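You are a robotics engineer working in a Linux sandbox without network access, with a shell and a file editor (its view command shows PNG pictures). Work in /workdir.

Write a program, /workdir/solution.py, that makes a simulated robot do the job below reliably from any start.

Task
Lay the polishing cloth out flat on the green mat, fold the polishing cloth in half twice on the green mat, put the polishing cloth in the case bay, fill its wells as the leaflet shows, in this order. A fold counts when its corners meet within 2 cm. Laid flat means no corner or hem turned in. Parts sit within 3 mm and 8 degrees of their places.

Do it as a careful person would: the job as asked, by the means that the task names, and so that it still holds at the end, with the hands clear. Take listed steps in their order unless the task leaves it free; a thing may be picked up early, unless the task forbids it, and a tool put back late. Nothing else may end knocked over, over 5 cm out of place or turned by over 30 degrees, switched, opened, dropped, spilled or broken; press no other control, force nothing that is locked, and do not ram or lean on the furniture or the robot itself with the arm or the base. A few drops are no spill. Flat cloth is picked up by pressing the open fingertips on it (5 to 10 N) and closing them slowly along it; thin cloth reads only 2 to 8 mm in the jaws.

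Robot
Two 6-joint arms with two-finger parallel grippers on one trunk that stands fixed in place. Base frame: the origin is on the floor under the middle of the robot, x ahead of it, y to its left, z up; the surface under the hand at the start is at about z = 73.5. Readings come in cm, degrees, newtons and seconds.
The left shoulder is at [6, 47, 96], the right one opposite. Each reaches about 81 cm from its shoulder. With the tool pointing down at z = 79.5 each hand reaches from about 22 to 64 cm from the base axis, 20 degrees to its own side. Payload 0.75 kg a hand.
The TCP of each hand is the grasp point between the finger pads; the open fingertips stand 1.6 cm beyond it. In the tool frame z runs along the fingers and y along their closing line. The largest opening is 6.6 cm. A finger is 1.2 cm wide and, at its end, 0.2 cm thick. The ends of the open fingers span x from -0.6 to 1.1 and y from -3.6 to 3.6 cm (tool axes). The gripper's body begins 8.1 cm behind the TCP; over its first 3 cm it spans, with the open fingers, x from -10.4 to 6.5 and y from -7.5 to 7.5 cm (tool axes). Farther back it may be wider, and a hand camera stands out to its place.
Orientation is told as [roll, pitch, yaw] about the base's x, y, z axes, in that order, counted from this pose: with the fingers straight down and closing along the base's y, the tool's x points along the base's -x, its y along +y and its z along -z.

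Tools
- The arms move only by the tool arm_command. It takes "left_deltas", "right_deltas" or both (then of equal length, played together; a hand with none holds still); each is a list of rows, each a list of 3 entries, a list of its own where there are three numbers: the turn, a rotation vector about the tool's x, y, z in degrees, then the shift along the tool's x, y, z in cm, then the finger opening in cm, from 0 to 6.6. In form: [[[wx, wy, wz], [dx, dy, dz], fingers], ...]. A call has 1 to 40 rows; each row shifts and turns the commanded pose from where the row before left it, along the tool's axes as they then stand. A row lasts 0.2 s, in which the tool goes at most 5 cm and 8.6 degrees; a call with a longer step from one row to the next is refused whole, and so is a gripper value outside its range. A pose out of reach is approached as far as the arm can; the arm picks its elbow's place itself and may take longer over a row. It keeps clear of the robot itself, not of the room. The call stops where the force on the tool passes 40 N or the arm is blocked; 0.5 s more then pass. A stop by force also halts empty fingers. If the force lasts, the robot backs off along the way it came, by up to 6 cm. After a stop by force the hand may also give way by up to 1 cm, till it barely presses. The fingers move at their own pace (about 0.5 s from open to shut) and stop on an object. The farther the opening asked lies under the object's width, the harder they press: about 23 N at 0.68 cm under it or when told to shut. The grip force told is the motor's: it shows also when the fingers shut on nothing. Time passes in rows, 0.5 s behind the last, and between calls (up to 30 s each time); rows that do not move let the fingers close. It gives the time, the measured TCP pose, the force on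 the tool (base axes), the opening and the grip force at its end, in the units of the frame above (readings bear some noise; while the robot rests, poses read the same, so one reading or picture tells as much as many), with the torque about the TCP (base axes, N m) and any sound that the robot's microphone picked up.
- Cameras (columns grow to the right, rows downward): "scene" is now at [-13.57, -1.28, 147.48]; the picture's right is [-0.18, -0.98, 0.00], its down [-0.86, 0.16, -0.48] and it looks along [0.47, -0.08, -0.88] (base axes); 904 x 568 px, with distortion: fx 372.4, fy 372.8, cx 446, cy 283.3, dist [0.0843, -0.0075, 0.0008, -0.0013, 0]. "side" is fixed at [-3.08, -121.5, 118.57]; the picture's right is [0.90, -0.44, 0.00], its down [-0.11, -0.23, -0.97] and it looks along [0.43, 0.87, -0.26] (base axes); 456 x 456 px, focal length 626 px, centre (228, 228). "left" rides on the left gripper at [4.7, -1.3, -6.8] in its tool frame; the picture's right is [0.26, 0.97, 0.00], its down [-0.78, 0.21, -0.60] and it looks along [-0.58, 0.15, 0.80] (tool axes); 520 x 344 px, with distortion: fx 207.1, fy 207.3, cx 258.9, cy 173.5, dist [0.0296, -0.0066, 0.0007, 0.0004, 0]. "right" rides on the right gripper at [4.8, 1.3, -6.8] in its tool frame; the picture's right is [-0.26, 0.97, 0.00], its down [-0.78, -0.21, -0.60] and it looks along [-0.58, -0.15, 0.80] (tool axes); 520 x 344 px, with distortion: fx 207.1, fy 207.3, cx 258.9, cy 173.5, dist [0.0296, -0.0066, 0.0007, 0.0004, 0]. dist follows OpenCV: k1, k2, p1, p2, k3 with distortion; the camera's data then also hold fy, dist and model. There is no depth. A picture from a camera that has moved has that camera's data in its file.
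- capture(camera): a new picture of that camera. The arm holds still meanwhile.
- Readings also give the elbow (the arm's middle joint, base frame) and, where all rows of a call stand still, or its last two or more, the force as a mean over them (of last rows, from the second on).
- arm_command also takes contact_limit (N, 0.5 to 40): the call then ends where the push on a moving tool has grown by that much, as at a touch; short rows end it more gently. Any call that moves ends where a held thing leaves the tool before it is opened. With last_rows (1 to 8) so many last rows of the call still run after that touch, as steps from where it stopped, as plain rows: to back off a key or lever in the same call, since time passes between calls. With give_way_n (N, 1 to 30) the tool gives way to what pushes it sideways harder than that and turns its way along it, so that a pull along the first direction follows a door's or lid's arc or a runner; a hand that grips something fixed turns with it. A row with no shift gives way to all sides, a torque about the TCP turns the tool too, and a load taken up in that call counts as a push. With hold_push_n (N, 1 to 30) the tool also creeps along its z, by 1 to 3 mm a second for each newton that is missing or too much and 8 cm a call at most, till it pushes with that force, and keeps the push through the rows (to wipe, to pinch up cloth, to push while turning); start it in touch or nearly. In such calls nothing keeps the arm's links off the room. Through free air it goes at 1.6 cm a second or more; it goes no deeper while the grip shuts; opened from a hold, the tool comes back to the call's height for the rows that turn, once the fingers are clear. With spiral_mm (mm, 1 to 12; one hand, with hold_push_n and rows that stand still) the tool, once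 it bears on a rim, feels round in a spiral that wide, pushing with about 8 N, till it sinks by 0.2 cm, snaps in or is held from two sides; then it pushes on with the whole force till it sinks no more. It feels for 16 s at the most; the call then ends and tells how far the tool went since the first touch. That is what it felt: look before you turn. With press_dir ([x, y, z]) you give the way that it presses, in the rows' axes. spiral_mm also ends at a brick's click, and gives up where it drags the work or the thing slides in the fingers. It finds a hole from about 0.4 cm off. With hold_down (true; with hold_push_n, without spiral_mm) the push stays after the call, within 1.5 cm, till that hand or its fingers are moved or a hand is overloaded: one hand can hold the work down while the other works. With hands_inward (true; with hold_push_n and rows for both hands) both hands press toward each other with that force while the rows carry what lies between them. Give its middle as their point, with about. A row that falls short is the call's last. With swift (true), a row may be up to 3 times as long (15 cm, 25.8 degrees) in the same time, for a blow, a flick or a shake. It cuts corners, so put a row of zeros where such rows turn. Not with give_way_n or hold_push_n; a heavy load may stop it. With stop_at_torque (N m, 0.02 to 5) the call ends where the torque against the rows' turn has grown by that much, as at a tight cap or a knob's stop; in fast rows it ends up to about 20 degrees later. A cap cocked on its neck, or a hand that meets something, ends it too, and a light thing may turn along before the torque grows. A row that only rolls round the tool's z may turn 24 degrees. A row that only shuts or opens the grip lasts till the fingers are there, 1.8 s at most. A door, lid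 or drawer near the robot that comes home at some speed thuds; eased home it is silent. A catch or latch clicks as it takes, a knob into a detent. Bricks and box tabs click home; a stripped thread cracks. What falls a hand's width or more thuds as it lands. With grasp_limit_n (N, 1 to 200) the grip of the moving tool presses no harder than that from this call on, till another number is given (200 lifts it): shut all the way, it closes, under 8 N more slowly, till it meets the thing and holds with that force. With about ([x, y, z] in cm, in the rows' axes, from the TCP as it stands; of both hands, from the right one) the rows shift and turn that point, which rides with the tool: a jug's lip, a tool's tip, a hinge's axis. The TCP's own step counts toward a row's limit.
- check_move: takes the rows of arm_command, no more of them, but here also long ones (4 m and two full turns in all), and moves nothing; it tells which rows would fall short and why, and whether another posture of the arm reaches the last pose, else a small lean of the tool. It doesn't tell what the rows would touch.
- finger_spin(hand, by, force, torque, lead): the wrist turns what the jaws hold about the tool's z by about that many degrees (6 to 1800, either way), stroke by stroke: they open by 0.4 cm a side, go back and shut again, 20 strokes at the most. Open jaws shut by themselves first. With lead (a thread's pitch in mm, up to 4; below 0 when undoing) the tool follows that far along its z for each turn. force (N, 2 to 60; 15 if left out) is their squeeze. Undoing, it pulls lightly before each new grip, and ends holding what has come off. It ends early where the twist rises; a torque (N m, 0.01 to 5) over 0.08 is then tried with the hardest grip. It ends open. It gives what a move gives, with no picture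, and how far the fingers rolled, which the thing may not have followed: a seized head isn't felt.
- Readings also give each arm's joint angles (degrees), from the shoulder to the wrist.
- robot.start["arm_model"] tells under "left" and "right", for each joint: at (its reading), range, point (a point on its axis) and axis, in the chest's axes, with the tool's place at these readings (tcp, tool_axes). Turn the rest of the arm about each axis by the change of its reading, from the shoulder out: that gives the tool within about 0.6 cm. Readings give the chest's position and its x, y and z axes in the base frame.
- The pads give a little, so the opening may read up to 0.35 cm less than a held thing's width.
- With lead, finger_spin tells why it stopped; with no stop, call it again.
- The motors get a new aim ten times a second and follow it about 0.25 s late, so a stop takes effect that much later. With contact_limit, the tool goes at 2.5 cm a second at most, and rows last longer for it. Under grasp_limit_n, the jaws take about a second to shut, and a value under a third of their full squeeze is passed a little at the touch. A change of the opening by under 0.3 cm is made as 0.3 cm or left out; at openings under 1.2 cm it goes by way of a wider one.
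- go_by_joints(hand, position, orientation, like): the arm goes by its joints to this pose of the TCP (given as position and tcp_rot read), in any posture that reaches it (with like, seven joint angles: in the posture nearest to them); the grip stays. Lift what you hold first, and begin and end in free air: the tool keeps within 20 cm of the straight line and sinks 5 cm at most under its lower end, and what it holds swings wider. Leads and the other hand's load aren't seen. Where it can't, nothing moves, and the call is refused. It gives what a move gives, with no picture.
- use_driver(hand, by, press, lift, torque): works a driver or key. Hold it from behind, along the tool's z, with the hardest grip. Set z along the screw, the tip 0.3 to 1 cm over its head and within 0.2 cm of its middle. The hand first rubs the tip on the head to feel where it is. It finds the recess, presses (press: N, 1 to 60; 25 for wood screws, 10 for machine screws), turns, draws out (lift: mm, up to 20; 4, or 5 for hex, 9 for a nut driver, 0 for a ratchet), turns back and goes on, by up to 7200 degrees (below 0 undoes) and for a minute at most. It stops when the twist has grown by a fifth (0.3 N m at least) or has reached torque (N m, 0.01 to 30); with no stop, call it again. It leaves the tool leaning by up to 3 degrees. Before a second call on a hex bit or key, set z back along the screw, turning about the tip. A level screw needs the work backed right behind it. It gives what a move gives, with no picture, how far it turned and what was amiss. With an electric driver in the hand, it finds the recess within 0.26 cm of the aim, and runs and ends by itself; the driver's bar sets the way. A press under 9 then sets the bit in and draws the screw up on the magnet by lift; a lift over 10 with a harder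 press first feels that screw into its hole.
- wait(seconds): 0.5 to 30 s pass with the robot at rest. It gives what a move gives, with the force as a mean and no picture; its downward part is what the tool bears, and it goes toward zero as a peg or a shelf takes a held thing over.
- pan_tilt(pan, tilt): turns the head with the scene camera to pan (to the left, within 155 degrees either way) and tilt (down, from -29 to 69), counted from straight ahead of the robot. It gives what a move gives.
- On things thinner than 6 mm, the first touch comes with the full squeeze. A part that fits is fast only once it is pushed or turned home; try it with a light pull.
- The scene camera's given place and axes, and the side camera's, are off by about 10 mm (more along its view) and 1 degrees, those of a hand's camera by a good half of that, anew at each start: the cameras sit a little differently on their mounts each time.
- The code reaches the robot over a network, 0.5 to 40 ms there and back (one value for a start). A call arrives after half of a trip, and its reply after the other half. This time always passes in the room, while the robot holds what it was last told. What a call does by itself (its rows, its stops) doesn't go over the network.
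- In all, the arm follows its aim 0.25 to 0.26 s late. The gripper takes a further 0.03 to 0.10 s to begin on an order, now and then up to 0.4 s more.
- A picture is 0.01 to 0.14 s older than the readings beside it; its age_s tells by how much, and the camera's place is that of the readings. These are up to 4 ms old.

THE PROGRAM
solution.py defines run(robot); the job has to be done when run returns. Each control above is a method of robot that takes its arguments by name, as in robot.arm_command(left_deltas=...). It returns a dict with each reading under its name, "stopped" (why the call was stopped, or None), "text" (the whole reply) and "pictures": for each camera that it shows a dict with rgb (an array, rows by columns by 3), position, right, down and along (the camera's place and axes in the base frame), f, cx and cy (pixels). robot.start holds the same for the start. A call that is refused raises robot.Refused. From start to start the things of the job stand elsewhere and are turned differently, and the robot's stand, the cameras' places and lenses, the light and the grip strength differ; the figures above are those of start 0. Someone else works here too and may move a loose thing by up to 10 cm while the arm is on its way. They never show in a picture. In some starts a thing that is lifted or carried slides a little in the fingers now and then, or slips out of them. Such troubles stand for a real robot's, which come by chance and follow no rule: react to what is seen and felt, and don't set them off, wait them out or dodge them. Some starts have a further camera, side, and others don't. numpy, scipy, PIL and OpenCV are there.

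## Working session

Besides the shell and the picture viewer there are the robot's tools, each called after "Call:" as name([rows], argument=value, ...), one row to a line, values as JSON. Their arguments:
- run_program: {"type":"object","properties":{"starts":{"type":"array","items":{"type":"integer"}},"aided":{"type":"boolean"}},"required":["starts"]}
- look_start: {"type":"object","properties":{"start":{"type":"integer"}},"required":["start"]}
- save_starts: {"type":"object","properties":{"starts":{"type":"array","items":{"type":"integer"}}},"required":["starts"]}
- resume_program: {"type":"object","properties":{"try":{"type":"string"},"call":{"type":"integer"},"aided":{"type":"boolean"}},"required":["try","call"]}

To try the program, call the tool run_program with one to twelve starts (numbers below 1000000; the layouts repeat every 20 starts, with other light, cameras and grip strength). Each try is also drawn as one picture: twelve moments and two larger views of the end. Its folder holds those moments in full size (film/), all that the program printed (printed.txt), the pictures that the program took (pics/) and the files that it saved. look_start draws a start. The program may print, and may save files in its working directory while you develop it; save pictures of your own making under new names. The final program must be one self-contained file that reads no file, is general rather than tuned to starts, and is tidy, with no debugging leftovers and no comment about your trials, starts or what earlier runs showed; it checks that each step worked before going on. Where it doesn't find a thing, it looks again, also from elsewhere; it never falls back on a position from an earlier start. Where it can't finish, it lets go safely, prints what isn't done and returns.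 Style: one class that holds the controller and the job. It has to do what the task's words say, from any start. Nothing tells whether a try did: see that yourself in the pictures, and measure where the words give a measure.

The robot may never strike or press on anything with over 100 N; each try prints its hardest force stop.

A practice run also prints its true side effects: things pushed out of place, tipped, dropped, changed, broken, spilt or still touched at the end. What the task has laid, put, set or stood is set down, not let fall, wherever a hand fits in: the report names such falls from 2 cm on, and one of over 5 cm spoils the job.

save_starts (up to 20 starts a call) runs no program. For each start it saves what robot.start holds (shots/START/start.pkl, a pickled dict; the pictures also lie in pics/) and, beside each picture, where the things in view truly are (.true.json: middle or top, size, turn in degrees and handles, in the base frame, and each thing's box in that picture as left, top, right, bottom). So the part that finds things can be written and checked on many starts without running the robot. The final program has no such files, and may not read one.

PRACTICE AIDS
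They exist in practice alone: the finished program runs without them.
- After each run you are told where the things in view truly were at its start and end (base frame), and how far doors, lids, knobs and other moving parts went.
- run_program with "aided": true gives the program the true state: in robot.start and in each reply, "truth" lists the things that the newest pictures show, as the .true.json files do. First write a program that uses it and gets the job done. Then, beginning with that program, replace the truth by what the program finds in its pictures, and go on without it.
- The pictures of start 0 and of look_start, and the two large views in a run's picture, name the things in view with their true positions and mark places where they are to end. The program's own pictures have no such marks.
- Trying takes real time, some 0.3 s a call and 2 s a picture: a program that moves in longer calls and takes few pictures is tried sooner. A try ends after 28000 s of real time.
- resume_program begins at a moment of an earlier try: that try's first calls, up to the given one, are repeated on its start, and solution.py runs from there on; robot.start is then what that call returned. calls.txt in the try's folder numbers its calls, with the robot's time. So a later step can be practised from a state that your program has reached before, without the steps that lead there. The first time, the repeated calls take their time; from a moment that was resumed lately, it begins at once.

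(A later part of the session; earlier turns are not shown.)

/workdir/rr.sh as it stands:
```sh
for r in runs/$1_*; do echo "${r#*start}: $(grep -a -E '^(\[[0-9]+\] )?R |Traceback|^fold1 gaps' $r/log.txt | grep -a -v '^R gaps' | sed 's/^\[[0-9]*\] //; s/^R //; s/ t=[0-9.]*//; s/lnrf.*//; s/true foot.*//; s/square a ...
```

Call:
run_program(starts=[860,861,862,863,864,865,866,867,868,869,870,871])

```text
start 860: the program ran to its end; ended at 655 s after 529 calls; force stops 1, the hardest at 40 N; side effects: none; picture: runs/123_start860/film.png
truly, at the start (base frame, cm): polishing cloth middle [51.6, 38.3, 74.9], its own corners [[55.9, 45.3, 72.0], [48.5, 39.7, 73.6], [42.5, 30.1, 73.6], [62.6, 35.6, 73.6]], 27% lying open; green mat top [51.0, 6.0, 73.7], turned -90.0 degrees; case bay top [56.5, -25.0, 73.9], turned -90.0 degrees; lens spray middle [32.7, -27.9, 77.9], turned 76.0 degrees; dust blower middle [41.3, -27.2, 77.9], turned -83.0 degrees; swab tube middle [33.1, -17.2, 77.3], turned -169.0 degrees; dusting brush middle [42.0, -33.4, 77.1], turned -109.0 degrees; grease pot middle [41.3, -20.6, 75.3], turned 159.0 degrees; colour filter middle [36.6, -38.0, 75.1], turned -121.0 degrees; colour filter middle [49.2, -49.6, 75.1], turned 172.0 degrees; optics care case middle [56.5, -30.0, 74.7], turned -90.0 degrees
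truly, at the end (base frame, cm): polishing cloth middle [57.7, -30.6, 74.3], its own corners [[65.1, -23.8, 74.5], [64.8, -24.3, 74.2], [65.3, -24.3, 74.0], [64.8, -23.6, 74.6]], 27% lying open; green mat top [51.0, 6.0, 73.7], turned -90.0 degrees; case bay top [58.2, -29.6, 73.9], turned -99.0 degrees; lens spray middle [33.5, -28.3, 74.9], turned 126.0 degrees; dust blower middle [63.5, -48.7, 79.1], turned -176.0 degrees; swab tube middle [33.1, -17.2, 77.3], turned -169.0 degrees; dusting brush middle [42.0, -33.4, 77.1], turned -109.0 degrees; grease pot middle [41.3, -20.6, 75.3], turned 159.0 degrees; colour filter middle [77.9, -44.7, 75.1], turned 175.0 degrees; colour filter middle [49.3, -50.0, 75.1], turned 164.0 degrees; narrow copper plate middle [37.0, -49.5, 74.9], turned -90.0 degrees; wide copper plate middle [37.0, -54.5, 74.9], turned -90.0 degrees; plate rest middle [37.0, -58.5, 74.1], turned 0.0 degrees; wide copper plate middle [37.0, -61.3, 74.9], turned -90.0 degrees; narrow copper plate middle [37.0, -66.7, 74.9], turned -90.0 degrees; lower cell frame middle [47.0, -60.0, 74.1], turned -90.0 degrees

start 861: the program ran to its end; ended at 1565 s after 1197 calls; force stops 3, the hardest at 40 N; side effects: none; picture: runs/123_start861/film.png
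truly, at the start (base frame, cm): polishing cloth middle [57.3, 41.9, 75.0], its own corners [[62.3, 48.0, 74.1], [54.1, 45.0, 73.6], [45.7, 33.3, 74.2], [68.7, 41.2, 73.6]], 32% lying open; green mat top [51.0, 16.0, 73.7], turned -90.0 degrees; case bay top [56.5, -15.0, 73.9], turned -90.0 degrees; lens spray middle [42.1, -30.5, 77.9], turned -99.0 degrees; dust blower middle [40.8, -15.4, 77.9], turned -153.0 degrees; swab tube middle [33.8, -9.7, 77.3], turned 54.0 degrees; dusting brush middle [32.0, -18.3, 77.1], turned -76.0 degrees; grease pot middle [38.0, -21.5, 75.3], turned -94.0 degrees; colour filter middle [40.7, -8.1, 75.1], turned 174.0 degrees; colour filter middle [35.4, -27.6, 75.1], turned -119.0 degrees; optics care case middle [56.5, -20.0, 74.7], turned -90.0 degrees; narrow copper plate middle [37.0, -39.5, 74.9], turned -90.0 degrees; wide copper plate middle [37.0, -44.5, 74.9], turned -90.0 degrees
truly, at the end (base frame, cm): polishing cloth middle [39.3, 13.1, 73.5], its own corners [[27.3, 30.0, 72.5], [55.7, 24.8, 74.7], [50.4, -1.5, 73.8], [29.0, 2.5, 69.0]], 89% lying open; green mat top [51.0, 16.0, 73.7], turned -90.0 degrees; case bay top [56.5, -15.0, 73.9], turned -90.0 degrees; lens spray middle [42.1, -30.5, 77.9], turned -99.0 degrees; dust blower middle [40.8, -15.4, 77.9], turned -153.0 degrees; swab tube middle [33.8, -9.7, 77.3], turned 54.0 degrees; dusting brush middle [32.0, -18.3, 77.1], turned -76.0 degrees; grease pot middle [38.0, -21.5, 75.3], turned -94.0 degrees; colour filter middle [40.7, -8.1, 75.1], turned 174.0 degrees; colour filter middle [35.4, -27.6, 75.1], turned -119.0 degrees; wide copper plate middle [37.0, -44.5, 74.9], turned -90.0 degrees; wide copper plate middle [37.0, -51.3, 74.9], turned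 -90.0 degrees; narrow copper plate middle [37.0, -39.5, 74.9], turned -90.0 degrees; plate rest middle [37.0, -48.5, 74.1], turned 0.0 degrees; narrow copper plate middle [37.0, -56.7, 74.9], turned -90.0 degrees; lower cell frame middle [47.0, -50.0, 74.1], turned -90.0 degrees

start 862: the program ran to its end; ended at 600 s after 498 calls; force stops 1, the hardest at 40 N; side effects: none; picture: runs/123_start862/film.png
truly, at the start (base frame, cm): polishing cloth middle [46.0, 44.3, 74.4], its own corners [[39.6, 51.6, 64.7], [42.0, 45.5, 73.6], [42.3, 31.7, 73.6], [53.0, 46.0, 73.8]], 24% lying open; green mat top [46.0, 11.0, 73.7], turned -90.0 degrees; case bay top [51.5, -20.0, 73.9], turned -90.0 degrees; lens spray middle [27.3, -31.9, 77.9], turned 96.0 degrees; dust blower middle [34.7, -25.3, 77.9], turned -6.0 degrees; swab tube middle [39.6, -44.9, 77.3], turned 174.0 degrees; dusting brush middle [33.4, -31.0, 77.1], turned 92.0 degrees; grease pot middle [27.3, -12.3, 75.3], turned -8.0 degrees; colour filter middle [34.8, -18.8, 75.1], turned -117.0 degrees; colour filter middle [34.9, -37.1, 75.1], turned 33.0 degrees; optics care case middle [51.5, -25.0, 74.7], turned -90.0 degrees; narrow copper plate middle [32.0, -44.5, 74.9], turned -90.0 degrees; wide copper plate middle [32.0, -49.5, 74.9], turned -90.0 degrees; leaflet middle [77.0, -18.2, 86.8], turned -90.0 degrees; plate rest middle [32.0, -53.5, 74.1], turned 0.0 degrees
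truly, at the end (base frame, cm): polishing cloth middle [51.1, -21.5, 74.3], its own corners [[57.8, -13.6, 74.3], [57.0, -14.2, 74.2], [57.5, -14.0, 74.0], [57.3, -13.8, 74.8]], 26% lying open; green mat top [46.0, 11.0, 73.7], turned -90.0 degrees; case bay top [51.5, -20.0, 73.9], turned -90.0 degrees; lens spray middle [58.7, -32.3, 78.3], turned 105.0 degrees; dust blower middle [58.7, -37.2, 78.3], turned -32.0 degrees; swab tube middle [53.4, -32.2, 77.7], turned 178.0 degrees; dusting brush middle [53.3, -37.2, 77.5], turned 73.0 degrees; grease pot middle [48.9, -34.7, 75.7], turned -60.0 degrees; colour filter middle [44.3, -32.3, 75.5], turned -141.0 degrees; colour filter middle [44.4, -37.2, 75.5], turned 28.0 degrees; wide copper plate middle [32.0, -49.5, 74.9], turned -90.0 degrees; narrow copper plate middle [32.0, -44.5, 74.9], turned -90.0 degrees; wide copper plate middle [32.0, -56.3, 74.9], turned -90.0 degrees; plate rest middle [32.0, -53.5, 74.1], turned 0.0 degrees; narrow copper plate middle [32.0, -61.7, 74.9], turned -90.0 degrees; lower cell frame middle [42.0, -55.0, 74.1], turned -90.0 degrees

start 863: the program ran to its end; ended at 1276 s after 1048 calls; force stops 5, the hardest at 40 N; side effects: none; picture: runs/123_start863/film.png
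truly, at the start (base frame, cm): polishing cloth middle [47.6, 26.2, 75.3], its own corners [[50.8, 33.6, 75.0], [44.9, 27.6, 73.6], [42.4, 13.7, 74.6], [55.5, 28.4, 73.6]], 23% lying open; green mat top [46.0, 6.0, 73.7], turned -90.0 degrees; case bay top [51.5, -25.0, 73.9], turned -90.0 degrees; lens spray middle [34.1, -27.6, 77.9], turned -39.0 degrees; dust blower middle [36.2, -18.2, 77.9], turned -57.0 degrees; swab tube middle [36.8, -34.3, 77.3], turned -85.0 degrees; dusting brush middle [32.0, -42.7, 77.1], turned -41.0 degrees; grease pot middle [41.4, -48.8, 75.3], turned -94.0 degrees; colour filter middle [26.9, -31.6, 75.1], turned -22.0 degrees; colour filter middle [27.8, -20.5, 75.1], turned -107.0 degrees; optics care case middle [51.5, -30.0, 74.7], turned -90.0 degrees; narrow copper plate middle [32.0, -49.5, 74.9], turned -90.0 degrees; wide copper plate middle [32.0, -54.5, 74.9], turned -90.0 degrees; leaflet middle [78.1, -18.3, 86.8], turned -89.0 degrees; plate rest middle [32.0, -58.5, 74.1], turned 0.0 degrees; lower cell frame middle [42.0, -60.0, 74.1], turned -90.0 degrees
truly, at the end (base frame, cm): polishing cloth middle [51.0, -26.0, 74.3], its own corners [[57.4, -18.8, 74.0], [57.4, -18.5, 75.0], [57.5, -18.3, 74.6], [57.7, -18.8, 74.6]], 26% lying open; green mat top [46.0, 6.0, 73.7], turned -90.0 degrees; case bay top [51.2, -25.1, 73.9], turned -91.0 degrees; lens spray middle [58.3, -37.5, 78.3], turned -26.0 degrees; dust blower middle [58.3, -42.5, 78.3], turned -102.0 degrees; swab tube middle [52.9, -37.4, 77.7], turned -95.0 degrees; dusting brush middle [52.8, -42.4, 77.5], turned -46.0 degrees; grease pot middle [48.5, -39.9, 75.7], turned -71.0 degrees; colour filter middle [43.9, -37.3, 75.5], turned -53.0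 degrees; colour filter middle [43.8, -42.3, 75.5], turned -151.0 degrees; narrow copper plate middle [32.0, -49.5, 74.9], turned -90.0 degrees; wide copper plate middle [32.0, -54.5, 74.9], turned -90.0 degrees; plate rest middle [32.0, -58.5, 74.1], turned 0.0 degrees; wide copper plate middle [32.0, -61.3, 74.9], turned -90.0 degrees; narrow copper plate middle [32.0, -66.7, 74.9], turned -90.0 degrees; lower cell frame middle [42.0, -60.0, 74.1], turned -90.0 degrees

start 864: the program ran to its end; ended at 750 s after 613 calls; force stops 1, the hardest at 40 N; side effects: none; picture: runs/123_start864/film.png
truly, at the start (base frame, cm): polishing cloth middle [50.1, 27.2, 75.3], its own corners [[50.8, 34.2, 73.6], [46.3, 26.8, 73.6], [49.2, 13.9, 73.8], [59.5, 32.4, 73.6]], 26% lying open; green mat top [51.0, 1.0, 73.7], turned -90.0 degrees; case bay top [56.5, -30.0, 73.9], turned -90.0 degrees; lens spray middle [31.9, -44.8, 77.9], turned -91.0 degrees; dust blower middle [39.4, -31.6, 77.9], turned 161.0 degrees; swab tube middle [41.1, -40.1, 77.3], turned 78.0 degrees; dusting brush middle [38.8, -25.9, 77.1], turned -176.0 degrees; grease pot middle [33.8, -20.1, 75.3], turned -129.0 degrees; colour filter middle [33.2, -39.1, 75.1], turned -27.0 degrees; colour filter middle [32.5, -31.4, 75.1], turned -113.0 degrees; optics care case middle [56.5, -35.0, 74.7], turned -90.0 degrees; narrow copper plate middle [37.0, -54.5, 74.9], turned -90.0 degrees; wide copper plate middle [37.0, -59.5, 74.9], turned -90.0 degrees; plate rest middle [37.0, -63.5, 74.1], turned 0.0 degrees; lower cell frame middle [47.0, -65.0, 74.1], turned -90.0 degrees; wide copper plate middle [37.0, -66.3, 74.9], turned -90.0 degrees
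truly, at the end (base frame, cm): polishing cloth middle [55.4, -30.9, 74.3], its own corners [[61.5, -22.6, 74.7], [61.3, -23.3, 74.4], [61.8, -23.6, 74.0], [61.2, -22.7, 74.8]], 26% lying open; green mat top [51.0, 1.0, 73.7], turned -90.0 degrees; case bay top [56.5, -30.1, 73.9], turned -90.0 degrees; lens spray middle [63.7, -42.3, 78.3], turned -64.0 degrees; dust blower middle [63.7, -47.3, 78.3], turned 106.0 degrees; swab tube middle [58.3, -42.3, 77.7], turned 72.0 degrees; dusting brush middle [58.3, -47.3, 77.5], turned 149.0 degrees; grease pot middle [54.0, -44.8, 75.7], turned -172.0 degrees; colour filter middle [49.4, -42.4, 75.5], turned -36.0 degrees; colour filter middle [49.3, -47.2, 75.5], turned -146.0 degrees; narrow copper plate middle [37.0, -54.5, 74.9], turned -90.0 degrees; wide copper plate middle [37.0, -59.5, 74.9], turned -90.0 degrees; plate rest middle [37.0, -63.5, 74.1], turned 0.0 degrees; wide copper plate middle [37.0, -66.3, 74.9], turned -90.0 degrees; narrow copper plate middle [37.0, -71.7, 74.9], turned -90.0 degrees; lower cell frame middle [47.0, -65.0, 74.1], turned -90.0 degrees

start 865: the program ran to its end; ended at 1534 s after 1141 calls; force stops 3, the hardest at 40 N; side effects: none; picture: runs/123_start865/film.png
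truly, at the start (base frame, cm): polishing cloth middle [56.5, 47.8, 74.9], its own corners [[56.3, 56.7, 71.7], [51.7, 49.4, 73.6], [50.8, 36.8, 73.6], [62.8, 47.9, 73.6]], 28% lying open; green mat top [56.0, 16.0, 73.7], turned -90.0 degrees; case bay top [61.5, -15.0, 73.9], turned -90.0 degrees; lens spray middle [44.5, -11.1, 77.9], turned 142.0 degrees; dust blower middle [38.8, -13.1, 77.9], turned -10.0 degrees; swab tube middle [43.3, -22.0, 77.3], turned 38.0 degrees; dusting brush middle [48.5, -39.2, 77.1], turned 141.0 degrees; grease pot middle [37.8, -19.5, 75.3], turned -93.0 degrees; colour filter middle [46.5, -27.6, 75.1], turned 33.0 degrees; colour filter middle [37.2, -29.1, 75.1], turned -14.0 degrees; narrow copper plate middle [42.0, -39.5, 74.9], turned -90.0 degrees
truly, at the end (base frame, cm): polishing cloth middle [40.9, 14.8, 72.5], its own corners [[34.0, 0.5, 64.9], [34.1, 29.6, 66.0], [52.8, 29.0, 73.8], [53.6, 0.2, 74.7]], 76% lying open; green mat top [56.0, 16.0, 73.7], turned -90.0 degrees; case bay top [61.5, -15.0, 73.9], turned -90.0 degrees; lens spray middle [44.5, -11.1, 77.9], turned 142.0 degrees; dust blower middle [38.8, -13.1, 77.9], turned -10.0 degrees; swab tube middle [43.3, -22.0, 77.3], turned 38.0 degrees; dusting brush middle [48.5, -39.2, 77.1], turned 141.0 degrees; grease pot middle [37.8, -19.5, 75.3], turned -93.0 degrees; colour filter middle [46.5, -27.6, 75.1], turned 33.0 degrees; colour filter middle [37.2, -29.1, 75.1], turned -14.0 degrees; wide copper plate middle [42.0, -44.5, 74.9], turned -90.0 degrees; wide copper plate middle [42.0, -51.3, 74.9], turned -90.0 degrees; narrow copper plate middle [42.0, -39.5, 74.9], turned -90.0 degrees; plate rest middle [42.0, -48.5, 74.1], turned 0.0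 degrees; narrow copper plate middle [42.0, -56.7, 74.9], turned -90.0 degrees; lower cell frame middle [52.0, -50.0, 74.1], turned -90.0 degrees

start 866: the program ran to its end; ended at 597 s after 485 calls; force stops 1, the hardest at 40 N; side effects: none; picture: runs/123_start866/film.png
truly, at the start (base frame, cm): polishing cloth middle [48.8, 33.4, 75.1], its own corners [[54.1, 39.4, 74.1], [46.3, 36.4, 73.6], [38.2, 24.5, 73.8], [60.5, 33.7, 73.6]], 31% lying open; green mat top [46.0, 6.0, 73.7], turned -90.0 degrees; case bay top [51.5, -25.0, 73.9], turned -90.0 degrees; lens spray middle [27.2, -37.0, 77.9], turned 3.0 degrees; dust blower middle [35.7, -38.6, 77.9], turned -172.0 degrees; swab tube middle [27.4, -18.0, 77.3], turned 63.0 degrees; dusting brush middle [33.2, -16.8, 77.1], turned 59.0 degrees; grease pot middle [36.1, -29.6, 75.3], turned 61.0 degrees; colour filter middle [42.9, -48.6, 75.1], turned 167.0 degrees; colour filter middle [29.4, -22.8, 75.1], turned -178.0 degrees; optics care case middle [51.5, -30.0, 74.7], turned -90.0 degrees; narrow copper plate middle [32.0, -49.5, 74.9], turned -90.0 degrees; wide copper plate middle [32.0, -54.5, 74.9], turned -90.0 degrees
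truly, at the end (base frame, cm): polishing cloth middle [51.2, -25.8, 74.3], its own corners [[57.2, -17.7, 74.4], [57.0, -18.3, 74.2], [57.5, -18.1, 74.0], [57.0, -17.7, 74.6]], 26% lying open; green mat top [46.0, 6.0, 73.7], turned -90.0 degrees; case bay top [51.5, -25.0, 73.9], turned -90.0 degrees; lens spray middle [58.8, -37.2, 78.3], turned 32.0 degrees; dust blower middle [58.8, -42.2, 78.3], turned 179.0 degrees; swab tube middle [53.3, -37.2, 77.7], turned 21.0 degrees; dusting brush middle [53.4, -42.3, 77.5], turned 17.0 degrees; grease pot middle [49.0, -39.7, 75.7], turned 41.0 degrees; colour filter middle [44.4, -37.2, 75.5], turned -178.0 degrees; colour filter middle [44.3, -42.2, 75.5], turned 148.0 degrees; narrow copper plate middle [32.0, -49.5, 74.9], turned -90.0 degrees; wide copper plate middle [32.0, -54.5, 74.9], turned -90.0 degrees; plate rest middle [32.0, -58.5, 74.1], turned 0.0 degrees; wide copper plate middle [32.0, -61.3, 74.9], turned -90.0 degrees; narrow copper plate middle [32.0, -66.7, 74.9], turned -90.0 degrees; lower cell frame middle [42.0, -60.0, 74.1], turned -90.0 degrees

start 867: the program ran to its end; ended at 1359 s after 1084 calls; force stops 0; side effects: none; picture: runs/123_start867/film.png
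truly, at the start (base frame, cm): polishing cloth middle [44.8, 22.6, 75.2], its own corners [[48.9, 28.4, 74.7], [41.8, 24.7, 73.6], [36.3, 14.6, 73.8], [55.6, 21.6, 73.6]], 25% lying open; green mat top [51.0, -4.0, 73.7], turned -90.0 degrees; case bay top [56.5, -35.0, 73.9], turned -90.0 degrees; lens spray middle [33.5, -46.0, 77.9], turned -143.0 degrees; dust blower middle [41.6, -35.1, 77.9], turned -109.0 degrees; swab tube middle [30.6, -26.1, 77.3], turned -20.0 degrees; dusting brush middle [32.9, -50.8, 77.1], turned 14.0 degrees; grease pot middle [36.7, -27.6, 75.3], turned 53.0 degrees; colour filter middle [40.0, -41.1, 75.1], turned -78.0 degrees; colour filter middle [34.5, -39.5, 75.1], turned -114.0 degrees; narrow copper plate middle [37.0, -59.5, 74.9], turned -90.0 degrees; optics care case middle [56.5, -40.0, 74.7], turned -90.0 degrees; wide copper plate middle [37.0, -64.5, 74.9], turned -90.0 degrees; plate rest middle [37.0, -68.5, 74.1], turned 0.0 degrees
truly, at the end (base frame, cm): polishing cloth middle [56.5, -35.8, 74.5], its own corners [[63.4, -28.6, 75.4], [63.3, -29.0, 75.1], [63.5, -29.1, 74.0], [62.0, -28.6, 76.1]], 25% lying open; green mat top [51.0, -4.0, 73.7], turned -90.0 degrees; case bay top [56.5, -35.0, 73.9], turned -90.0 degrees; lens spray middle [63.8, -47.2, 78.3], turned 117.0 degrees; dust blower middle [63.8, -52.2, 78.3], turned -131.0 degrees; swab tube middle [58.3, -47.3, 77.7], turned -60.0 degrees; dusting brush middle [58.3, -52.3, 77.5], turned 16.0 degrees; grease pot middle [54.0, -49.7, 75.7], turned 18.0 degrees; colour filter middle [49.4, -47.3, 75.5], turned -90.0 degrees; colour filter middle [49.3, -52.3, 75.5], turned -134.0 degrees; narrow copper plate middle [37.0, -59.5, 74.9],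 turned -90.0 degrees; wide copper plate middle [37.0, -64.5, 74.9], turned -90.0 degrees; plate rest middle [37.0, -68.5, 74.1], turned 0.0 degrees; wide copper plate middle [37.0, -71.3, 74.9], turned -90.0 degrees; narrow copper plate middle [37.0, -76.7, 74.9], turned -90.0 degrees

start 868: the program ran to its end; ended at 665 s after 559 calls; force stops 1, the hardest at 40 N; side effects: none; picture: runs/123_start868/film.png
truly, at the start (base frame, cm): polishing cloth middle [43.5, 29.1, 75.1], its own corners [[48.3, 34.5, 74.0], [40.3, 31.5, 73.6], [32.0, 20.9, 73.6], [55.7, 27.6, 73.6]], 31% lying open; green mat top [46.0, 1.0, 73.7], turned -90.0 degrees; case bay top [51.5, -30.0, 73.9], turned -90.0 degrees; lens spray middle [36.2, -36.2, 77.9], turned -44.0 degrees; dust blower middle [35.5, -45.2, 77.9], turned -137.0 degrees; swab tube middle [37.6, -53.6, 77.3], turned 157.0 degrees; dusting brush middle [30.1, -23.6, 77.1], turned -164.0 degrees; grease pot middle [35.0, -22.9, 75.3], turned 93.0 degrees; colour filter middle [29.3, -41.5, 75.1], turned 104.0 degrees; colour filter middle [33.7, -29.1, 75.1], turned -3.0 degrees; optics care case middle [51.5, -35.0, 74.7], turned -90.0 degrees; narrow copper plate middle [32.0, -54.5, 74.9], turned -90.0 degrees; wide copper plate middle [32.0, -59.5, 74.9], turned -90.0 degrees; plate rest middle [32.0, -63.5, 74.1], turned 0.0 degrees; lower cell frame middle [42.0, -65.0, 74.1], turned -90.0 degrees; upper cell frame middle [51.0, -65.0, 74.0], turned -90.0 degrees
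truly, at the end (base frame, cm): polishing cloth middle [51.1, -31.5, 74.3], its own corners [[58.1, -25.1, 74.1], [57.5, -24.1, 74.5], [57.8, -23.9, 74.3], [58.0, -24.2, 74.3]], 27% lying open; green mat top [46.0, 1.0, 73.7], turned -90.0 degrees; case bay top [51.2, -30.1, 73.9], turned -91.0 degrees; lens spray middle [58.2, -42.4, 78.3], turned -12.0 degrees; dust blower middle [58.2, -47.4, 78.3], turned -142.0 degrees; swab tube middle [52.8, -42.3, 77.7], turned 174.0 degrees; dusting brush middle [52.8, -47.4, 77.5], turned 163.0 degrees; grease pot middle [48.4, -44.8, 75.7], turned 56.0 degrees; colour filter middle [43.9, -42.2, 75.5], turned 99.0 degrees; colour filter middle [43.8, -47.3, 75.5], turned -38.0 degrees; narrow copper plate middle [32.0, -54.5, 74.9], turned -90.0 degrees; wide copper plate middle [32.0, -59.5, 74.9], turned -90.0 degrees; plate rest middle [32.0, -63.5, 74.1], turned 0.0 degrees; wide copper plate middle [32.0, -66.3, 74.9], turned -90.0 degrees; narrow copper plate middle [32.0, -71.7, 74.9], turned -90.0 degrees; lower cell frame middle [42.0, -65.0, 74.1], turned -90.0 degrees

start 869: the program ran to its end; ended at 1345 s after 1136 calls; force stops 2, the hardest at 40 N; side effects: none; picture: runs/123_start869/film.png
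truly, at the start (base frame, cm): polishing cloth middle [46.9, 38.5, 74.6], its own corners [[44.4, 47.0, 64.6], [43.6, 41.1, 73.6], [36.6, 28.2, 73.6], [57.8, 37.0, 73.6]], 31% lying open; green mat top [46.0, 6.0, 73.7], turned -90.0 degrees; case bay top [51.5, -25.0, 73.9], turned -90.0 degrees; lens spray middle [29.2, -36.9, 77.9], turned -79.0 degrees; dust blower middle [36.0, -15.1, 77.9], turned 148.0 degrees; swab tube middle [37.0, -43.7, 77.3], turned -107.0 degrees; dusting brush middle [29.4, -15.5, 77.1], turned -39.0 degrees; grease pot middle [34.1, -27.8, 75.3], turned -68.0 degrees; colour filter middle [29.7, -42.1, 75.1], turned 100.0 degrees; colour filter middle [31.7, -21.4, 75.1], turned 43.0 degrees; optics care case middle [51.5, -30.0, 74.7], turned -90.0 degrees; narrow copper plate middle [32.0, -49.5, 74.9], turned -90.0 degrees; wide copper plate middle [32.0, -54.5, 74.9], turned -90.0 degrees
truly, at the end (base frame, cm): polishing cloth middle [51.2, -25.9, 74.3], its own corners [[57.5, -17.9, 74.7], [57.2, -18.2, 74.1], [57.0, -18.3, 74.0], [57.3, -18.1, 74.9]], 26% lying open; green mat top [46.0, 6.0, 73.7], turned -90.0 degrees; case bay top [51.5, -25.0, 73.9], turned -90.0 degrees; lens spray middle [58.7, -37.2, 78.3], turned -73.0 degrees; dust blower middle [58.7, -42.3, 78.3], turned 107.0 degrees; swab tube middle [53.3, -37.3, 77.7], turned -102.0 degrees; dusting brush middle [53.3, -42.2, 77.5], turned -89.0 degrees; grease pot middle [48.9, -39.8, 75.7], turned -93.0 degrees; colour filter middle [44.3, -37.2, 75.5], turned 91.0 degrees; colour filter middle [44.4, -42.2, 75.5], turned 5.0 degrees; narrow copper plate middle [32.0, -49.5, 74.9], turned -90.0 degrees; wide copper plate middle [32.0, -54.5, 74.9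], turned -90.0 degrees; plate rest middle [32.0, -58.5, 74.1], turned 0.0 degrees; wide copper plate middle [32.0, -61.3, 74.9], turned -90.0 degrees; narrow copper plate middle [32.0, -66.7, 74.9], turned -90.0 degrees; lower cell frame middle [42.0, -60.0, 74.1], turned -90.0 degrees

start 870: the program ran to its end; ended at 1541 s after 1223 calls; force stops 2, the hardest at 40 N; side effects: none; picture: runs/123_start870/film.png
truly, at the start (base frame, cm): polishing cloth middle [52.9, 33.4, 75.2], its own corners [[55.8, 40.5, 74.0], [49.8, 33.8, 73.6], [48.8, 22.7, 73.8], [61.7, 35.8, 73.6]], 23% lying open; green mat top [46.0, 11.0, 73.7], turned -90.0 degrees; case bay top [51.5, -20.0, 73.9], turned -90.0 degrees; lens spray middle [38.0, -10.2, 77.9], turned 1.0 degrees; dust blower middle [35.4, -16.2, 77.9], turned -95.0 degrees; swab tube middle [35.5, -36.8, 77.3], turned -8.0 degrees; dusting brush middle [28.3, -29.5, 77.1], turned -26.0 degrees; grease pot middle [29.6, -22.3, 75.3], turned -70.0 degrees; colour filter middle [34.3, -31.9, 75.1], turned 98.0 degrees; colour filter middle [28.8, -14.8, 75.1], turned 86.0 degrees; optics care case middle [51.5, -25.0, 74.7], turned -90.0 degrees; narrow copper plate middle [32.0, -44.5, 74.9], turned -90.0 degrees; wide copper plate middle [32.0, -49.5, 74.9], turned -90.0 degrees
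truly, at the end (base frame, cm): polishing cloth middle [46.1, 10.4, 74.2], its own corners [[59.4, 23.3, 74.4], [57.6, 0.2, 75.6], [33.5, -5.3, 73.8], [33.1, 24.3, 73.8]], 78% lying open; green mat top [46.0, 11.0, 73.7], turned -90.0 degrees; case bay top [51.5, -20.0, 73.9], turned -90.0 degrees; lens spray middle [38.0, -10.2, 77.9], turned 1.0 degrees; dust blower middle [35.4, -16.2, 77.9], turned -95.0 degrees; swab tube middle [35.5, -36.8, 77.3], turned -8.0 degrees; dusting brush middle [28.3, -29.5, 77.1], turned -26.0 degrees; grease pot middle [29.6, -22.3, 75.3], turned -70.0 degrees; colour filter middle [34.3, -31.9, 75.1], turned 98.0 degrees; colour filter middle [28.8, -14.8, 75.1], turned 86.0 degrees; narrow copper plate middle [32.0, -44.5, 74.9], turned -90.0 degrees; wide copper plate middle [32.0, -49.5, 74.9], turned -90.0 degrees; wide copper plate middle [32.0, -56.3, 74.9], turned -90.0 degrees; plate rest middle [32.0, -53.5, 74.1], turned 0.0 degrees; narrow copper plate middle [32.0, -61.7, 74.9], turned -90.0 degrees; lower cell frame middle [42.0, -55.0, 74.1], turned -90.0 degrees

start 871: the program ran to its end; ended at 1565 s after 1254 calls; force stops 3, the hardest at 40 N; side effects: none; picture: runs/123_start871/film.png
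truly, at the start (base frame, cm): polishing cloth middle [51.0, 36.2, 75.2], its own corners [[56.3, 41.8, 74.3], [47.6, 38.7, 73.6], [40.8, 27.7, 73.9], [62.0, 33.2, 73.6]], 28% lying open; green mat top [51.0, 11.0, 73.7], turned -90.0 degrees; case bay top [56.5, -20.0, 73.9], turned -90.0 degrees; lens spray middle [39.1, -21.0, 77.9], turned -94.0 degrees; dust blower middle [41.4, -31.5, 77.9], turned 17.0 degrees; swab tube middle [43.1, -42.2, 77.3], turned -54.0 degrees; dusting brush middle [41.6, -13.8, 77.1], turned -69.0 degrees; grease pot middle [49.8, -44.0, 75.3], turned 5.0 degrees; colour filter middle [32.0, -37.3, 75.1], turned -30.0 degrees; colour filter middle [35.0, -28.5, 75.1], turned -117.0 degrees; optics care case middle [56.5, -25.0, 74.7], turned -90.0 degrees; narrow copper plate middle [37.0, -44.5, 74.9], turned -90.0 degrees; wide copper plate middle [37.0, -49.5, 74.9], turned -90.0 degrees; plate rest middle [37.0, -53.5, 74.1], turned 0.0 degrees; lower cell frame middle [47.0, -55.0, 74.1], turned -90.0 degrees; wide copper plate middle [37.0, -56.3, 74.9], turned -90.0 degrees
truly, at the end (base frame, cm): polishing cloth middle [42.7, 9.7, 73.9], its own corners [[55.7, -4.5, 73.8], [56.4, 24.7, 73.8], [29.5, 24.6, 73.9], [28.1, -4.6, 74.5]], 96% lying open; green mat top [51.0, 11.0, 73.7], turned -90.0 degrees; case bay top [56.5, -20.0, 73.9], turned -90.0 degrees; lens spray middle [39.1, -21.0, 77.9], turned -94.0 degrees; dust blower middle [41.4, -31.5, 77.9], turned 17.0 degrees; swab tube middle [43.1, -42.2, 77.3], turned -54.0 degrees; dusting brush middle [41.6, -13.8, 77.1], turned -69.0 degrees; grease pot middle [49.8, -44.0, 75.3], turned 5.0 degrees; colour filter middle [32.0, -37.3, 75.1], turned -30.0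 degrees; colour filter middle [35.0, -28.5, 75.1], turned -117.0 degrees; wide copper plate middle [37.0, -49.5, 74.9], turned -90.0 degrees; narrow copper plate middle [37.0, -44.5, 74.9], turned -90.0 degrees; wide copper plate middle [37.0, -56.3, 74.9], turned -90.0 degrees; plate rest middle [37.0, -53.5, 74.1], turned 0.0 degrees; narrow copper plate middle [37.0, -61.7, 74.9], turned -90.0 degrees; lower cell frame middle [47.0, -55.0, 74.1], turned -90.0 degrees
```

```bash
cd /workdir && ./rr.sh 123 3000; for s in 860 861 863 865 867 870 871; do echo $s; tail -2 runs/123_start$s/printed.txt; done
```

```text
860: draw|A@92/28.0|spread|pull|flat@149 a865 over -2.0 #4|F1 True 0.23/0.28 a443 [15.1 30.3]  @183 #5|bare 1.55|sq|F2 True 0.25/0.23 a227 [15.4 15.4]  @242 #6|stow True 0.38 a230 [15.7 15.9]  @276 #7|in bay: area 230|neat? step 0.32 angle 86 blunt 0.3 sides [15.1 15.4]|MEET True|part dust blower True 135s|part lens spray False 237s|

861: draw|A@101/28.3|spread|pull|pull|pull|back|pull|pull|B@341/29.1|pull|B@413/29.6|pull|pull|back|pull|back|flat@550 a843 over -2.1 #17|F1 True 0.23 a459 [16.  31.5]  @608 #18|unfold-strip|A@674/29.6|draw|draw|draw|A@845/40.2|draw|B@924/28.7|pull|B@1000/29.1|pull|draw|A@1116/34.6|spread|pull|pull|B@1236/29.8|pull|pull|back|flat@1318 a852 over -1.1 #37|F1 False 0.30/0.28 a171 [14.5 16.1]  @1365 #38|unfold-square 0.38 @1394|draw|A@1483/33.8|B@1561/29.8|

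862: draw|A@95/29.2|spread|flat@128 a868 over 0.3 #3|F1 True 0.28/0.28 a446 [15.3 30.2]  @162 #4|bare 1.20|sq|F2 True 0.25/0.23 a232 [15.3 15.9]  @220 #5|stow True 0.39 a236 [15.7 15.8]  @254 #6|in bay: area 236|neat? step 0.56 angle 91 blunt 0.1 sides [15.2 15.6]|MEET True|part dust blower True 44s|part lens spray True 54s|part dusting brush True 46s|part swab tube True 51s|part grease pot True 49s|part green filter True 49s|part red filter True 46s|

863: draw|A@100/38.2|draw|A@187/38.0|draw|A@270(b)/32.0|B@320/27.4|A-fail@388/-|B@443/27.1|A@499/29.6|pull|flat@530 a869 over -1.1 #11|F1 True 0.24/0.24 a450 [15.5 30.4]  @564 #12|bare 1.60|F2 False 0.24/0.17 a395 [16.2 27. ]  @611 #13|unfold-strip|A@681/29.1|pull|flat@710 a878 over -1.1 #15|F1 True 0.24/0.21 a449 [15.3 30.4]  @744 #16|bare 1.30|sq|F2 True 0.17/0.28 a232 [15.3 15.8]  @796 #17|stow True 0.42 a236 [15.7 16.1]  @830 #18|in bay: area 236|neat? step 0.33 angle 86 blunt 0.3 sides [15.3 15.3]|MEET True|part dust blower True 125s|part lens spray True 47s|part dusting brush True 48s|part swab tube True 48s|part grease pot True 47s|part green filter True 81s|part red filter True 43s|

864: draw|A@99/28.2|spread|flat@130 a863 over 0.1 #3|F1 True 0.22/0.26 a438 [15. 30.]  @163 #4|bare 1.15|F2 False 0.20/0.00 a412 [15.7 28.9]  @210 #5|unfold-strip|A@272/29.4|pull|flat@301 a870 over -1.1 #7|F1 True 0.26/0.22 a438 [15.  30.1]  @335 #8|bare 2.00|sq|F2 True 0.18/0.26 a230 [15.6 15.8]  @387 #9|stow True 0.44 a228 [15.8 16.1]  @421 #10|in bay: area 228|neat? step 0.45 angle 87 blunt 0.3 sides [15.1 15.6]|MEET True|part dust blower True 46s|part lens spray True 55s|part dusting brush True 48s|part swab tube True 44s|part grease pot True 42s|part green filter True 47s|part red filter True 40s|

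865: draw|A@98/29.7|spread|pull|pull|B@226/29.3|pull|flat@258 a880 over 0.3 #7|F1 True 0.27/0.27 a446 [15.2 30.4]  @296 #8|bare 1.25|F2 False 0.18/0.21 a396 [16.3 27.1]  @344 #9|unfold-strip|A-fail@362/-|draw|B@448/30.7|draw|draw|A@590/27.7|draw|A@690/31.2|draw|A@777/27.6|draw|A-fail@859/29.3|pull|pull|B@967/28.4|pull|B@1042/28.5|pull|draw|B@1138/28.9|pull|pull|B@1242/28.5|pull|draw|A@1402/32.0|B@1454/29.1|pull|B@1530/29.0|

866: draw|A@92/29.1|spread|flat@123 a866 over 0.4 #3|F1 True 0.22/0.22 a448 [15.2 30.3]  @156 #4|bare 1.30|sq|F2 True 0.20/0.29 a230 [15.3 15.7]  @213 #5|stow True 0.35 a239 [15.8 16.2]  @249 #6|in bay: area 239|neat? step 0.30 angle 90 blunt 0.2 sides [15.1 15.6]|MEET True|part dust blower True 58s|part lens spray True 44s|part dusting brush True 47s|part swab tube True 56s|part grease pot True 44s|part green filter True 52s|part red filter True 39s|

867: draw|A-fail@74/24.8|A@145(b)/39.1|B@194/30.8|pull|A@260/26.6|pull|flat@291 a881 over -1.1 #7|F1 True 0.22/0.30 a441 [15.  30.4]  @325 #8|bare 1.25|F2 False 0.15/0.18 a396 [15.4 27.2]  @370 #9|unfold-strip|A@426/28.4|spread|pull|flat@480 a872 over -1.4 #12|F1 True 0.30/0.22 a440 [14.9 30.2]  @514 #13|bare 1.95|sq|F2 True 0.15/0.67 a216 [14.9 15.5]  @567 #14|stow False 0.18 a220 [15.  16.1]  @593 #15|unfold-square 0.22 @622|A@671/27.3|B@722/29.2|pull|flat@754 a877 over -2.1 #19|F1 True 0.30/0.22 a448 [15.3 31.1]  @788 #20|unfold-strip|A@853/29.3|pull|flat@888 a889 over -0.9 #22|F1 True 0.22/0.30 a454 [15.4 30.2]  @921 #23|bare 1.30|sq|F2 True 0.15/0.22 a210 [15.  15.2]  @976 #24|stow True 0.41 a221 [15.4 15.9]  @1008 #25|in bay: area 221|neat? step 0.44 angle 81 blunt 0.4 sides [15.3 15.7]|MEET True|part dust blower True 44s|part lens spray True 54s|part dusting brush True 54s|part swab tube True 51s|part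 grease pot True 46s|part green filter True 47s|part red filter True 47s|

868: draw|draw|B@130/30.5|A@178/27.5|pull|flat@206 a869 over 0.1 #5|F1 True 0.26/0.23 a444 [15.1 30.2]  @242 #6|bare 0.75|bare 1.30|sq|F2 True 0.20/0.30 a228 [15.5 15.6]  @315 #7|stow True 0.40 a241 [15.9 16.2]  @348 #8|in bay: area 241|neat? step 0.46 angle 89 blunt 0.3 sides [15.2 15.7]|MEET True|part dust blower True 45s|part lens spray True 56s|part dusting brush True 44s|part swab tube True 41s|part grease pot True 40s|part green filter True 43s|part red filter True 41s|

869: draw|A@92/28.9|spread|flat@120 a866 over 0.1 #3|F1 True 0.27/0.30 a442 [15.2 30.1]  @154 #4|bare 1.40|F2 False 0.15/0.19 a393 [15.8 27.4]  @196 #5|unfold-strip|A@259/27.9|B@305/28.7|pull|pull|pull|A@452/28.2|pull|spread|pull|pull|B@600/29.2|pull|pull|pull|flat@678 a864 over -0.8 #19|F1 True 0.23/0.27 a442 [15.3 30.3]  @710 #20|bare 2.50|F2 False 0.00/0.30 a419 [16.2 29.3]  @761 #21|unfold-strip|A@820/31.3|pull|pull|flat@874 a856 over -0.6 #24|F1 True 0.23/0.27 a440 [15. 30.]  @907 #25|bare 1.60|sq|F2 True 0.23/0.34 a230 [15.2 16. ]  @960 #26|stow True 0.38 a230 [15.5 15.9]  @995 #27|in bay: area 230|neat? step 0.43 angle 85 blunt 0.4 sides [15.3 15.6]|MEET True|part dust blower True 45s|part lens spray True 56s|part dusting brush True 56s|part swab tube True 44s|part grease pot True 48s|part green filter True 52s|part red filter True 43s|

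870: draw|A@95/28.0|spread|pull|pull|flat@184 a867 over -1.7 #5|F1 True 0.22/0.22 a441 [15.3 30.1]  @219 #6|bare 1.55|F2 False 0.15/0.20 a398 [15.7 27.5]  @267 #7|unfold-strip|A-fail@338/33.0|A@412/37.1|B@459/28.5|pull|flat@489 a878 over -0.6 #11|F1 True 0.29/0.26 a445 [15.1 31. ]  @524 #12|unfold-strip|A@608/28.7|pull|flat@636 a877 over -1.7 #14|F1 True 0.26/0.22 a445 [15.3 30.1]  @670 #15|unfold-strip|A@743/29.1|pull|flat@781 a874 over -1.7 #17|F1 True 0.22 a444 [15.1 30.8]  @829 #18|bare 2.30|F2 False 0.18/0.18 a402 [15.3 29.1]  @874 #19|unfold-strip|A@942/28.7|pull|flat@979 a872 over -1.4 #21|F1 True 0.22/0.29 a444 [15.3 30.5]  @1014 #22|bare 1.70|F2 False 0.20/0.18 a389 [15.9 27.2]  @1060 #23|unfold-strip|A-fail@1116/29.3|A@1183/29.0|A@1230(b)/20.7|A@1276(b)/21.0|B@1327/28.0|A@1372/29.1|pull|pull|pull|A@1537(b)/24.8|

871: draw|A@96/27.7|spread|pull|pull|flat@187 a859 over -1.0 #5|F1 True 0.21/0.27 a445 [15.3 30. ]  @223 #6|bare 1.50|F2 False 0.18/0.00 a417 [16.2 28.5]  @270 #7|unfold-strip|A@332/27.6|pull|spread|pull|B@465/28.3|pull|flat@495 a867 over -0.8 #13|F1 True 0.22/0.22 a443 [15.5 30. ]  @531 #14|bare 1.75|F2 False 0.26/0.19 a403 [16.7 26.9]  @583 #15|unfold-strip|A@671/27.3|pull|B@744/29.5|pull|pull|pull|B@875/27.5|pull|draw|A@1002/30.6|pull|B@1079/26.9|pull|pull|pull|flat@1167 a847 over -1.0 #30|F1 True 0.18/0.22 a429 [14.7 30.9]  @1204 #31|unfold-strip|A@1271/29.6|spread|pull|pull|B@1402/28.4|pull|pull|pull|pull|B@1561/28.3|

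860
861
863
865
867
870
871
```

View /workdir/runs/123_start860/film.png

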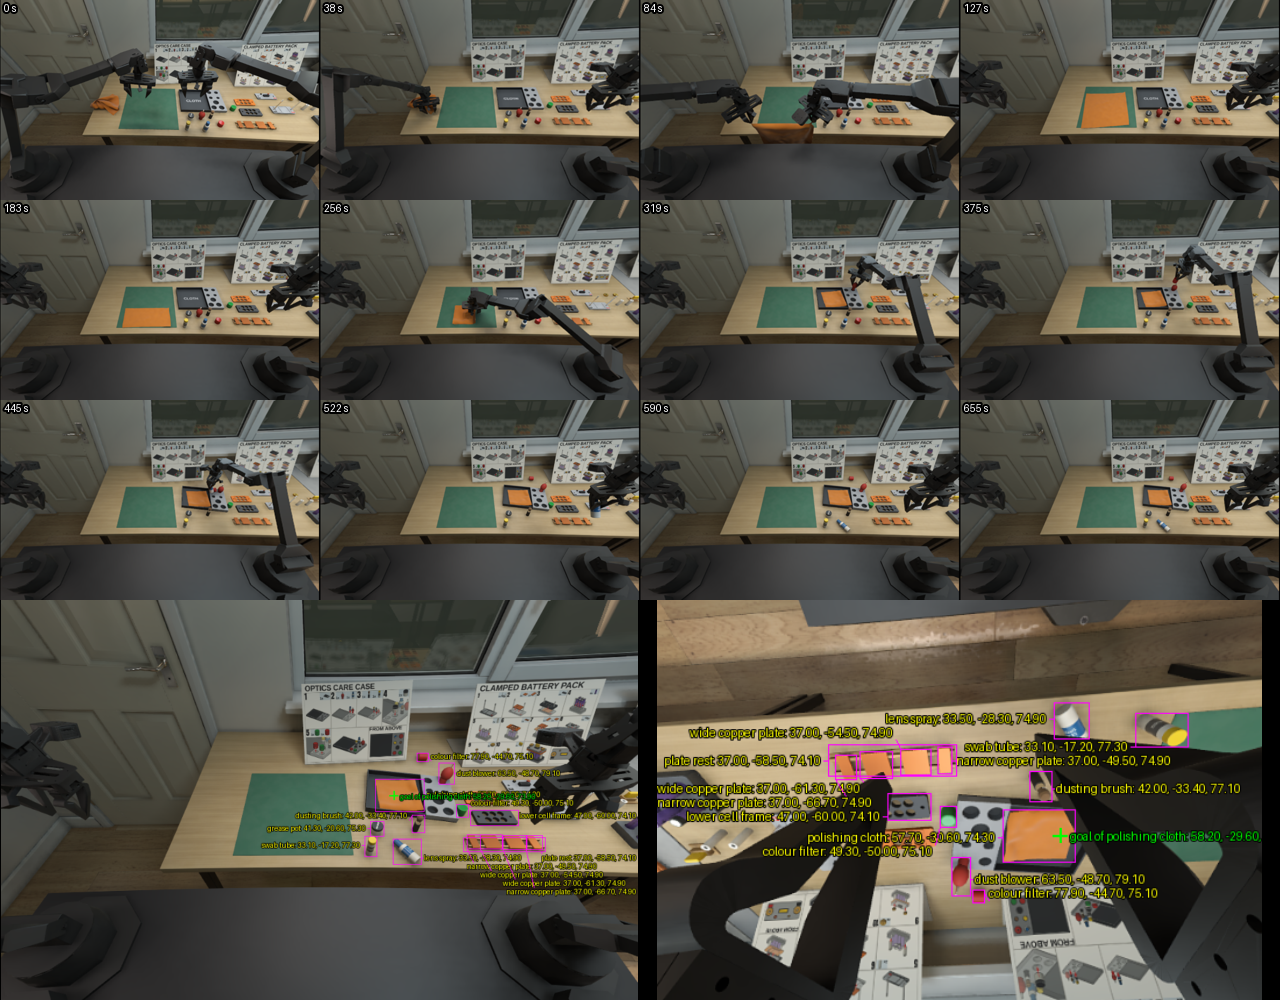

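```bash
cd /workdir && grep -a -n "MEET True" runs/123_start860/log.txt; sed -n '/MEET True/,$p' runs/123_start860/log.txt | cut -c1-260 | head -70
```

```text
92:R MEET True
R MEET True
[224] case 0.97 seen 270 [  5.58 -36.18   2.  ] yaw 0.3 t=283.9
[224] dust blower 0.79 [ -9.43 -33.26  -0.2 ] t=283.9
[224] lens spray 0.80 [-18.17 -33.9   -0.2 ] t=283.9
[224] dusting brush 0.60 [ -8.69 -39.47  -0.2 ] t=283.9
[224] swab tube 0.82 [-17.56 -23.34  -0.2 ] t=283.9
[224] grease pot 0.89 [ -9.6  -26.67  -0.2 ] t=283.9
[224] green filter 0.94 [ -1.39 -55.82  -0.2 ] t=283.9
[224] red filter 0.80 [-13.92 -44.32  -0.2 ] t=283.9
[226] dust blower seen 0.73 moved [-0.22  0.11  0.  ] t=287.1
[229] dust blower seen 0.71 moved [0.02 0.04 0.  ] t=288.8
[237] at part, off [-0.05 -0.01 -0.17] t=294.6 | r at [ -9.7 -33.1   3.1] lag [-0.2 -0.8 -0.4] yaw 50 lean 0 F [0.5, -0.2, 2.8] op 5.57 gf 0.1
[239] lifted t=297.5 | r at [-10.3 -33.7  14. ] lag [ 0.4 -0.3  0.8] yaw 50 lean 2 F [-1.5, 0.5, -6.4] op 2.98 gf 27.1
[241] blower 0.61 foot [-0.24  0.15  3.21] axis [ 0.01 -0.04 -1.  ] t=301.0
[241] case seen 224 change [-0.17  0.38 -0.33 -1.04 -0.76  0.66] t=301.0
[245] blower 0.78 foot [-0.2   0.15  3.23] axis [-0.   -0.05 -1.  ] t=303.8
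[245] case seen 171 change [-0.09 -0.    0.07  0.48 -0.12  0.3 ] t=303.8
[248] blower 0.80 foot [-0.2   0.14  3.22] axis [-0.   -0.05 -1.  ] t=305.4
[248] case seen 150 change [ 0.02 -0.04  0.    0.    0.   -0.04] t=305.4
[259] lowered [0.39 0.12 0.72] F3 [-0.25  0.05 -0.32] F2 [0.1 0.  0.1] F2 [ 0.04 -0.03  0.02] F4 [ 0.14 -0.02  1.31] F4 [-0.06 -0.25  0.32] F-0 [-0.05 -0.22  0.21] F1 [-0.05 -0.23  0.12] F2 [-0.06 -0.24  0.  ] F6 [-0.04 -0.24 -0.02] F10 [ 0.   -0.24 -0.03] F12
[266] R stands 0.30 seen 86 like 0.80 t=331.7
[268] case 0.92 seen 232 [  5.55 -36.16   2.  ] yaw 0.4 t=335.3
[268] dust blower 0.54 [-15.22 -43.33  -0.2 ] t=335.3
[268] lens spray 0.79 [-18.22 -33.91  -0.2 ] t=335.3
[268] dusting brush 0.61 [ -8.72 -39.41  -0.2 ] t=335.3
[268] swab tube 0.82 [-17.58 -23.33  -0.2 ] t=335.3
[268] grease pot 0.89 [ -9.62 -26.66  -0.2 ] t=335.3
[268] green filter 0.95 [ -1.42 -55.81  -0.2 ] t=335.3
[268] red filter 0.87 [ 15.6  -50.13  -0.2 ] t=335.3
[270] dust blower seen 0.52 moved [ 0.85 -0.96  0.  ] t=338.1
[273] dust blower seen 0.52 moved [ 0.08 -0.02  0.  ] t=339.9
[281] at part, off [-0.12  0.02 -0.03] t=345.6 | r at [-14.4 -44.3   3.3] lag [-0.1 -0.5  0. ] yaw 17 lean 0 F [-2.8, -1.7, 3.6] op 5.59 gf 0.0
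[283] lifted t=353.1 | r at [-14.9 -44.4  14. ] lag [ 0.4 -0.5  0.8] yaw 17 lean 1 F [-1.0, 0.7, -4.9] op 0.0 gf 22.1
[285] case 0.92 seen 233 [  5.55 -36.16   2.  ] yaw 0.4 t=355.2
[285] dust blower 0.55 [-14.84 -43.4   -0.2 ] t=355.2
[285] lens spray 0.79 [-18.17 -33.9   -0.2 ] t=355.2
[285] dusting brush 0.58 [ -8.69 -39.41  -0.2 ] t=355.2
[285] swab tube 0.81 [-17.56 -23.34  -0.2 ] t=355.2
[285] grease pot 0.91 [ -9.62 -26.66  -0.2 ] t=355.2
[285] green filter 0.95 [ -1.44 -55.8   -0.2 ] t=355.2
[285] red filter 0.88 [ 15.6  -50.13  -0.2 ] t=355.2
[287] dust blower seen 0.52 moved [ 0.83 -0.94  0.  ] t=358.2
[290] dust blower seen 0.52 moved [0.06 0.03 0.  ] t=359.9
[298] at part, off [0.01 0.01 0.03] t=366.1 | r at [-13.9 -44.3   3.3] lag [-0.5 -0.8 -0.2] yaw 17 lean 0 F [2.6, 0.7, 3.5] op 5.6 gf 0.1
[300] lifted t=368.9 | r at [-14.8 -44.6  14. ] lag [ 0.4 -0.4  0.8] yaw 17 lean 2 F [-0.8, 1.0, -5.2] op 2.92 gf 28.5
[302] blower 0.59 foot [-0.54 -0.08  5.3 ] axis [ 0.08  0.02 -1.  ] t=373.7
[302] case seen 213 change [-0.13 -0.34 -0.07  0.31  0.1  -0.22] t=373.7
[306] blower 0.67 foot [-0.26  0.04  5.35] axis [-0.01 -0.02 -1.  ] t=376.3
[306] case seen 227 change [-0.12 -0.18  0.14  0.9  -0.22  0.08] t=376.3
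[309] blower 0.59 foot [-0.28  0.31  5.38] axis [-0.03 -0.08 -1.  ] t=378.2
[309] case seen 200 change [-0.12  0.01  0.    0.    0.    0.12] t=378.2
[326] lowered [0.24 1.13 0.91] F16 [0.21 1.34 0.1 ] F15 [-0.16 -0.86 -0.46] F12 [-0.24 -1.57 -0.77] F8 [-0.18 -1.43 -0.55] F6 [-0.24 -1.16 -0.58] F4 [-0.22 -0.57  0.8 ] F2 [-0.17 -0.55  0.51] F3 [-0.23 -0.58  0.07] F4 [-0.08 -0.54 -0.12] F6 [-0.29 -0.25 -0.68]
[333] R stands 0.80 seen 23 like 0.44 t=415.3
R part dust blower True 135s
[335] case 0.87 seen 219 [  5.28 -39.54   2.  ] yaw -7.7 t=420.8
[335] lens spray 0.79 [-18.19 -33.91  -0.2 ] t=420.8
[335] dusting brush 0.60 [ -8.47 -39.53  -0.2 ] t=420.8
[335] swab tube 0.82 [-17.57 -23.35  -0.2 ] t=420.8
[335] grease pot 0.86 [ -9.59 -26.66  -0.2 ] t=420.8
[335] green filter 0.83 [ -1.37 -55.88  -0.2 ] t=420.8
[335] red filter 0.67 [ 15.01 -50.23  -0.2 ] t=420.8
[337] lens spray seen 0.92 moved [0.07 0.07 0.  ] t=423.8
[340] lens spray seen 0.90 moved [-0.06 -0.03  0.  ] t=425.5
[348] at part, off [-0.11 -0.09 -0.1 ] t=431.2 | r at [-18.3 -34.    3.3] lag [-0.5 -0.5 -0.2] yaw 36 lean 0 F [-0.3, -1.8, 1.3] op 4.8 gf 0.1
[350] lifted t=434.1 | r at [-19.  -34.3  14.2] lag [ 0.2 -0.2  0.7] yaw 36 lean 2 F [-0.5, -1.7, -5.5] op 2.65 gf 27.9
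[352] held 0.67 change [ 0.25 -0.04 -0.3   0.5 ] t=436.8
[352] case seen 115 change [ 0.12  0.69  0.14 -0.57  0.28 -0.31] t=436.8
[356] held 0.68 change [0. 0. 0. 0.] t=439.8
[356] case seen 90 change [ 0.13  0.06  0.14  0.69  0.26 -0.1 ] t=439.8
[359] held 0.69 change [0. 0. 0. 0.] t=441.6
```

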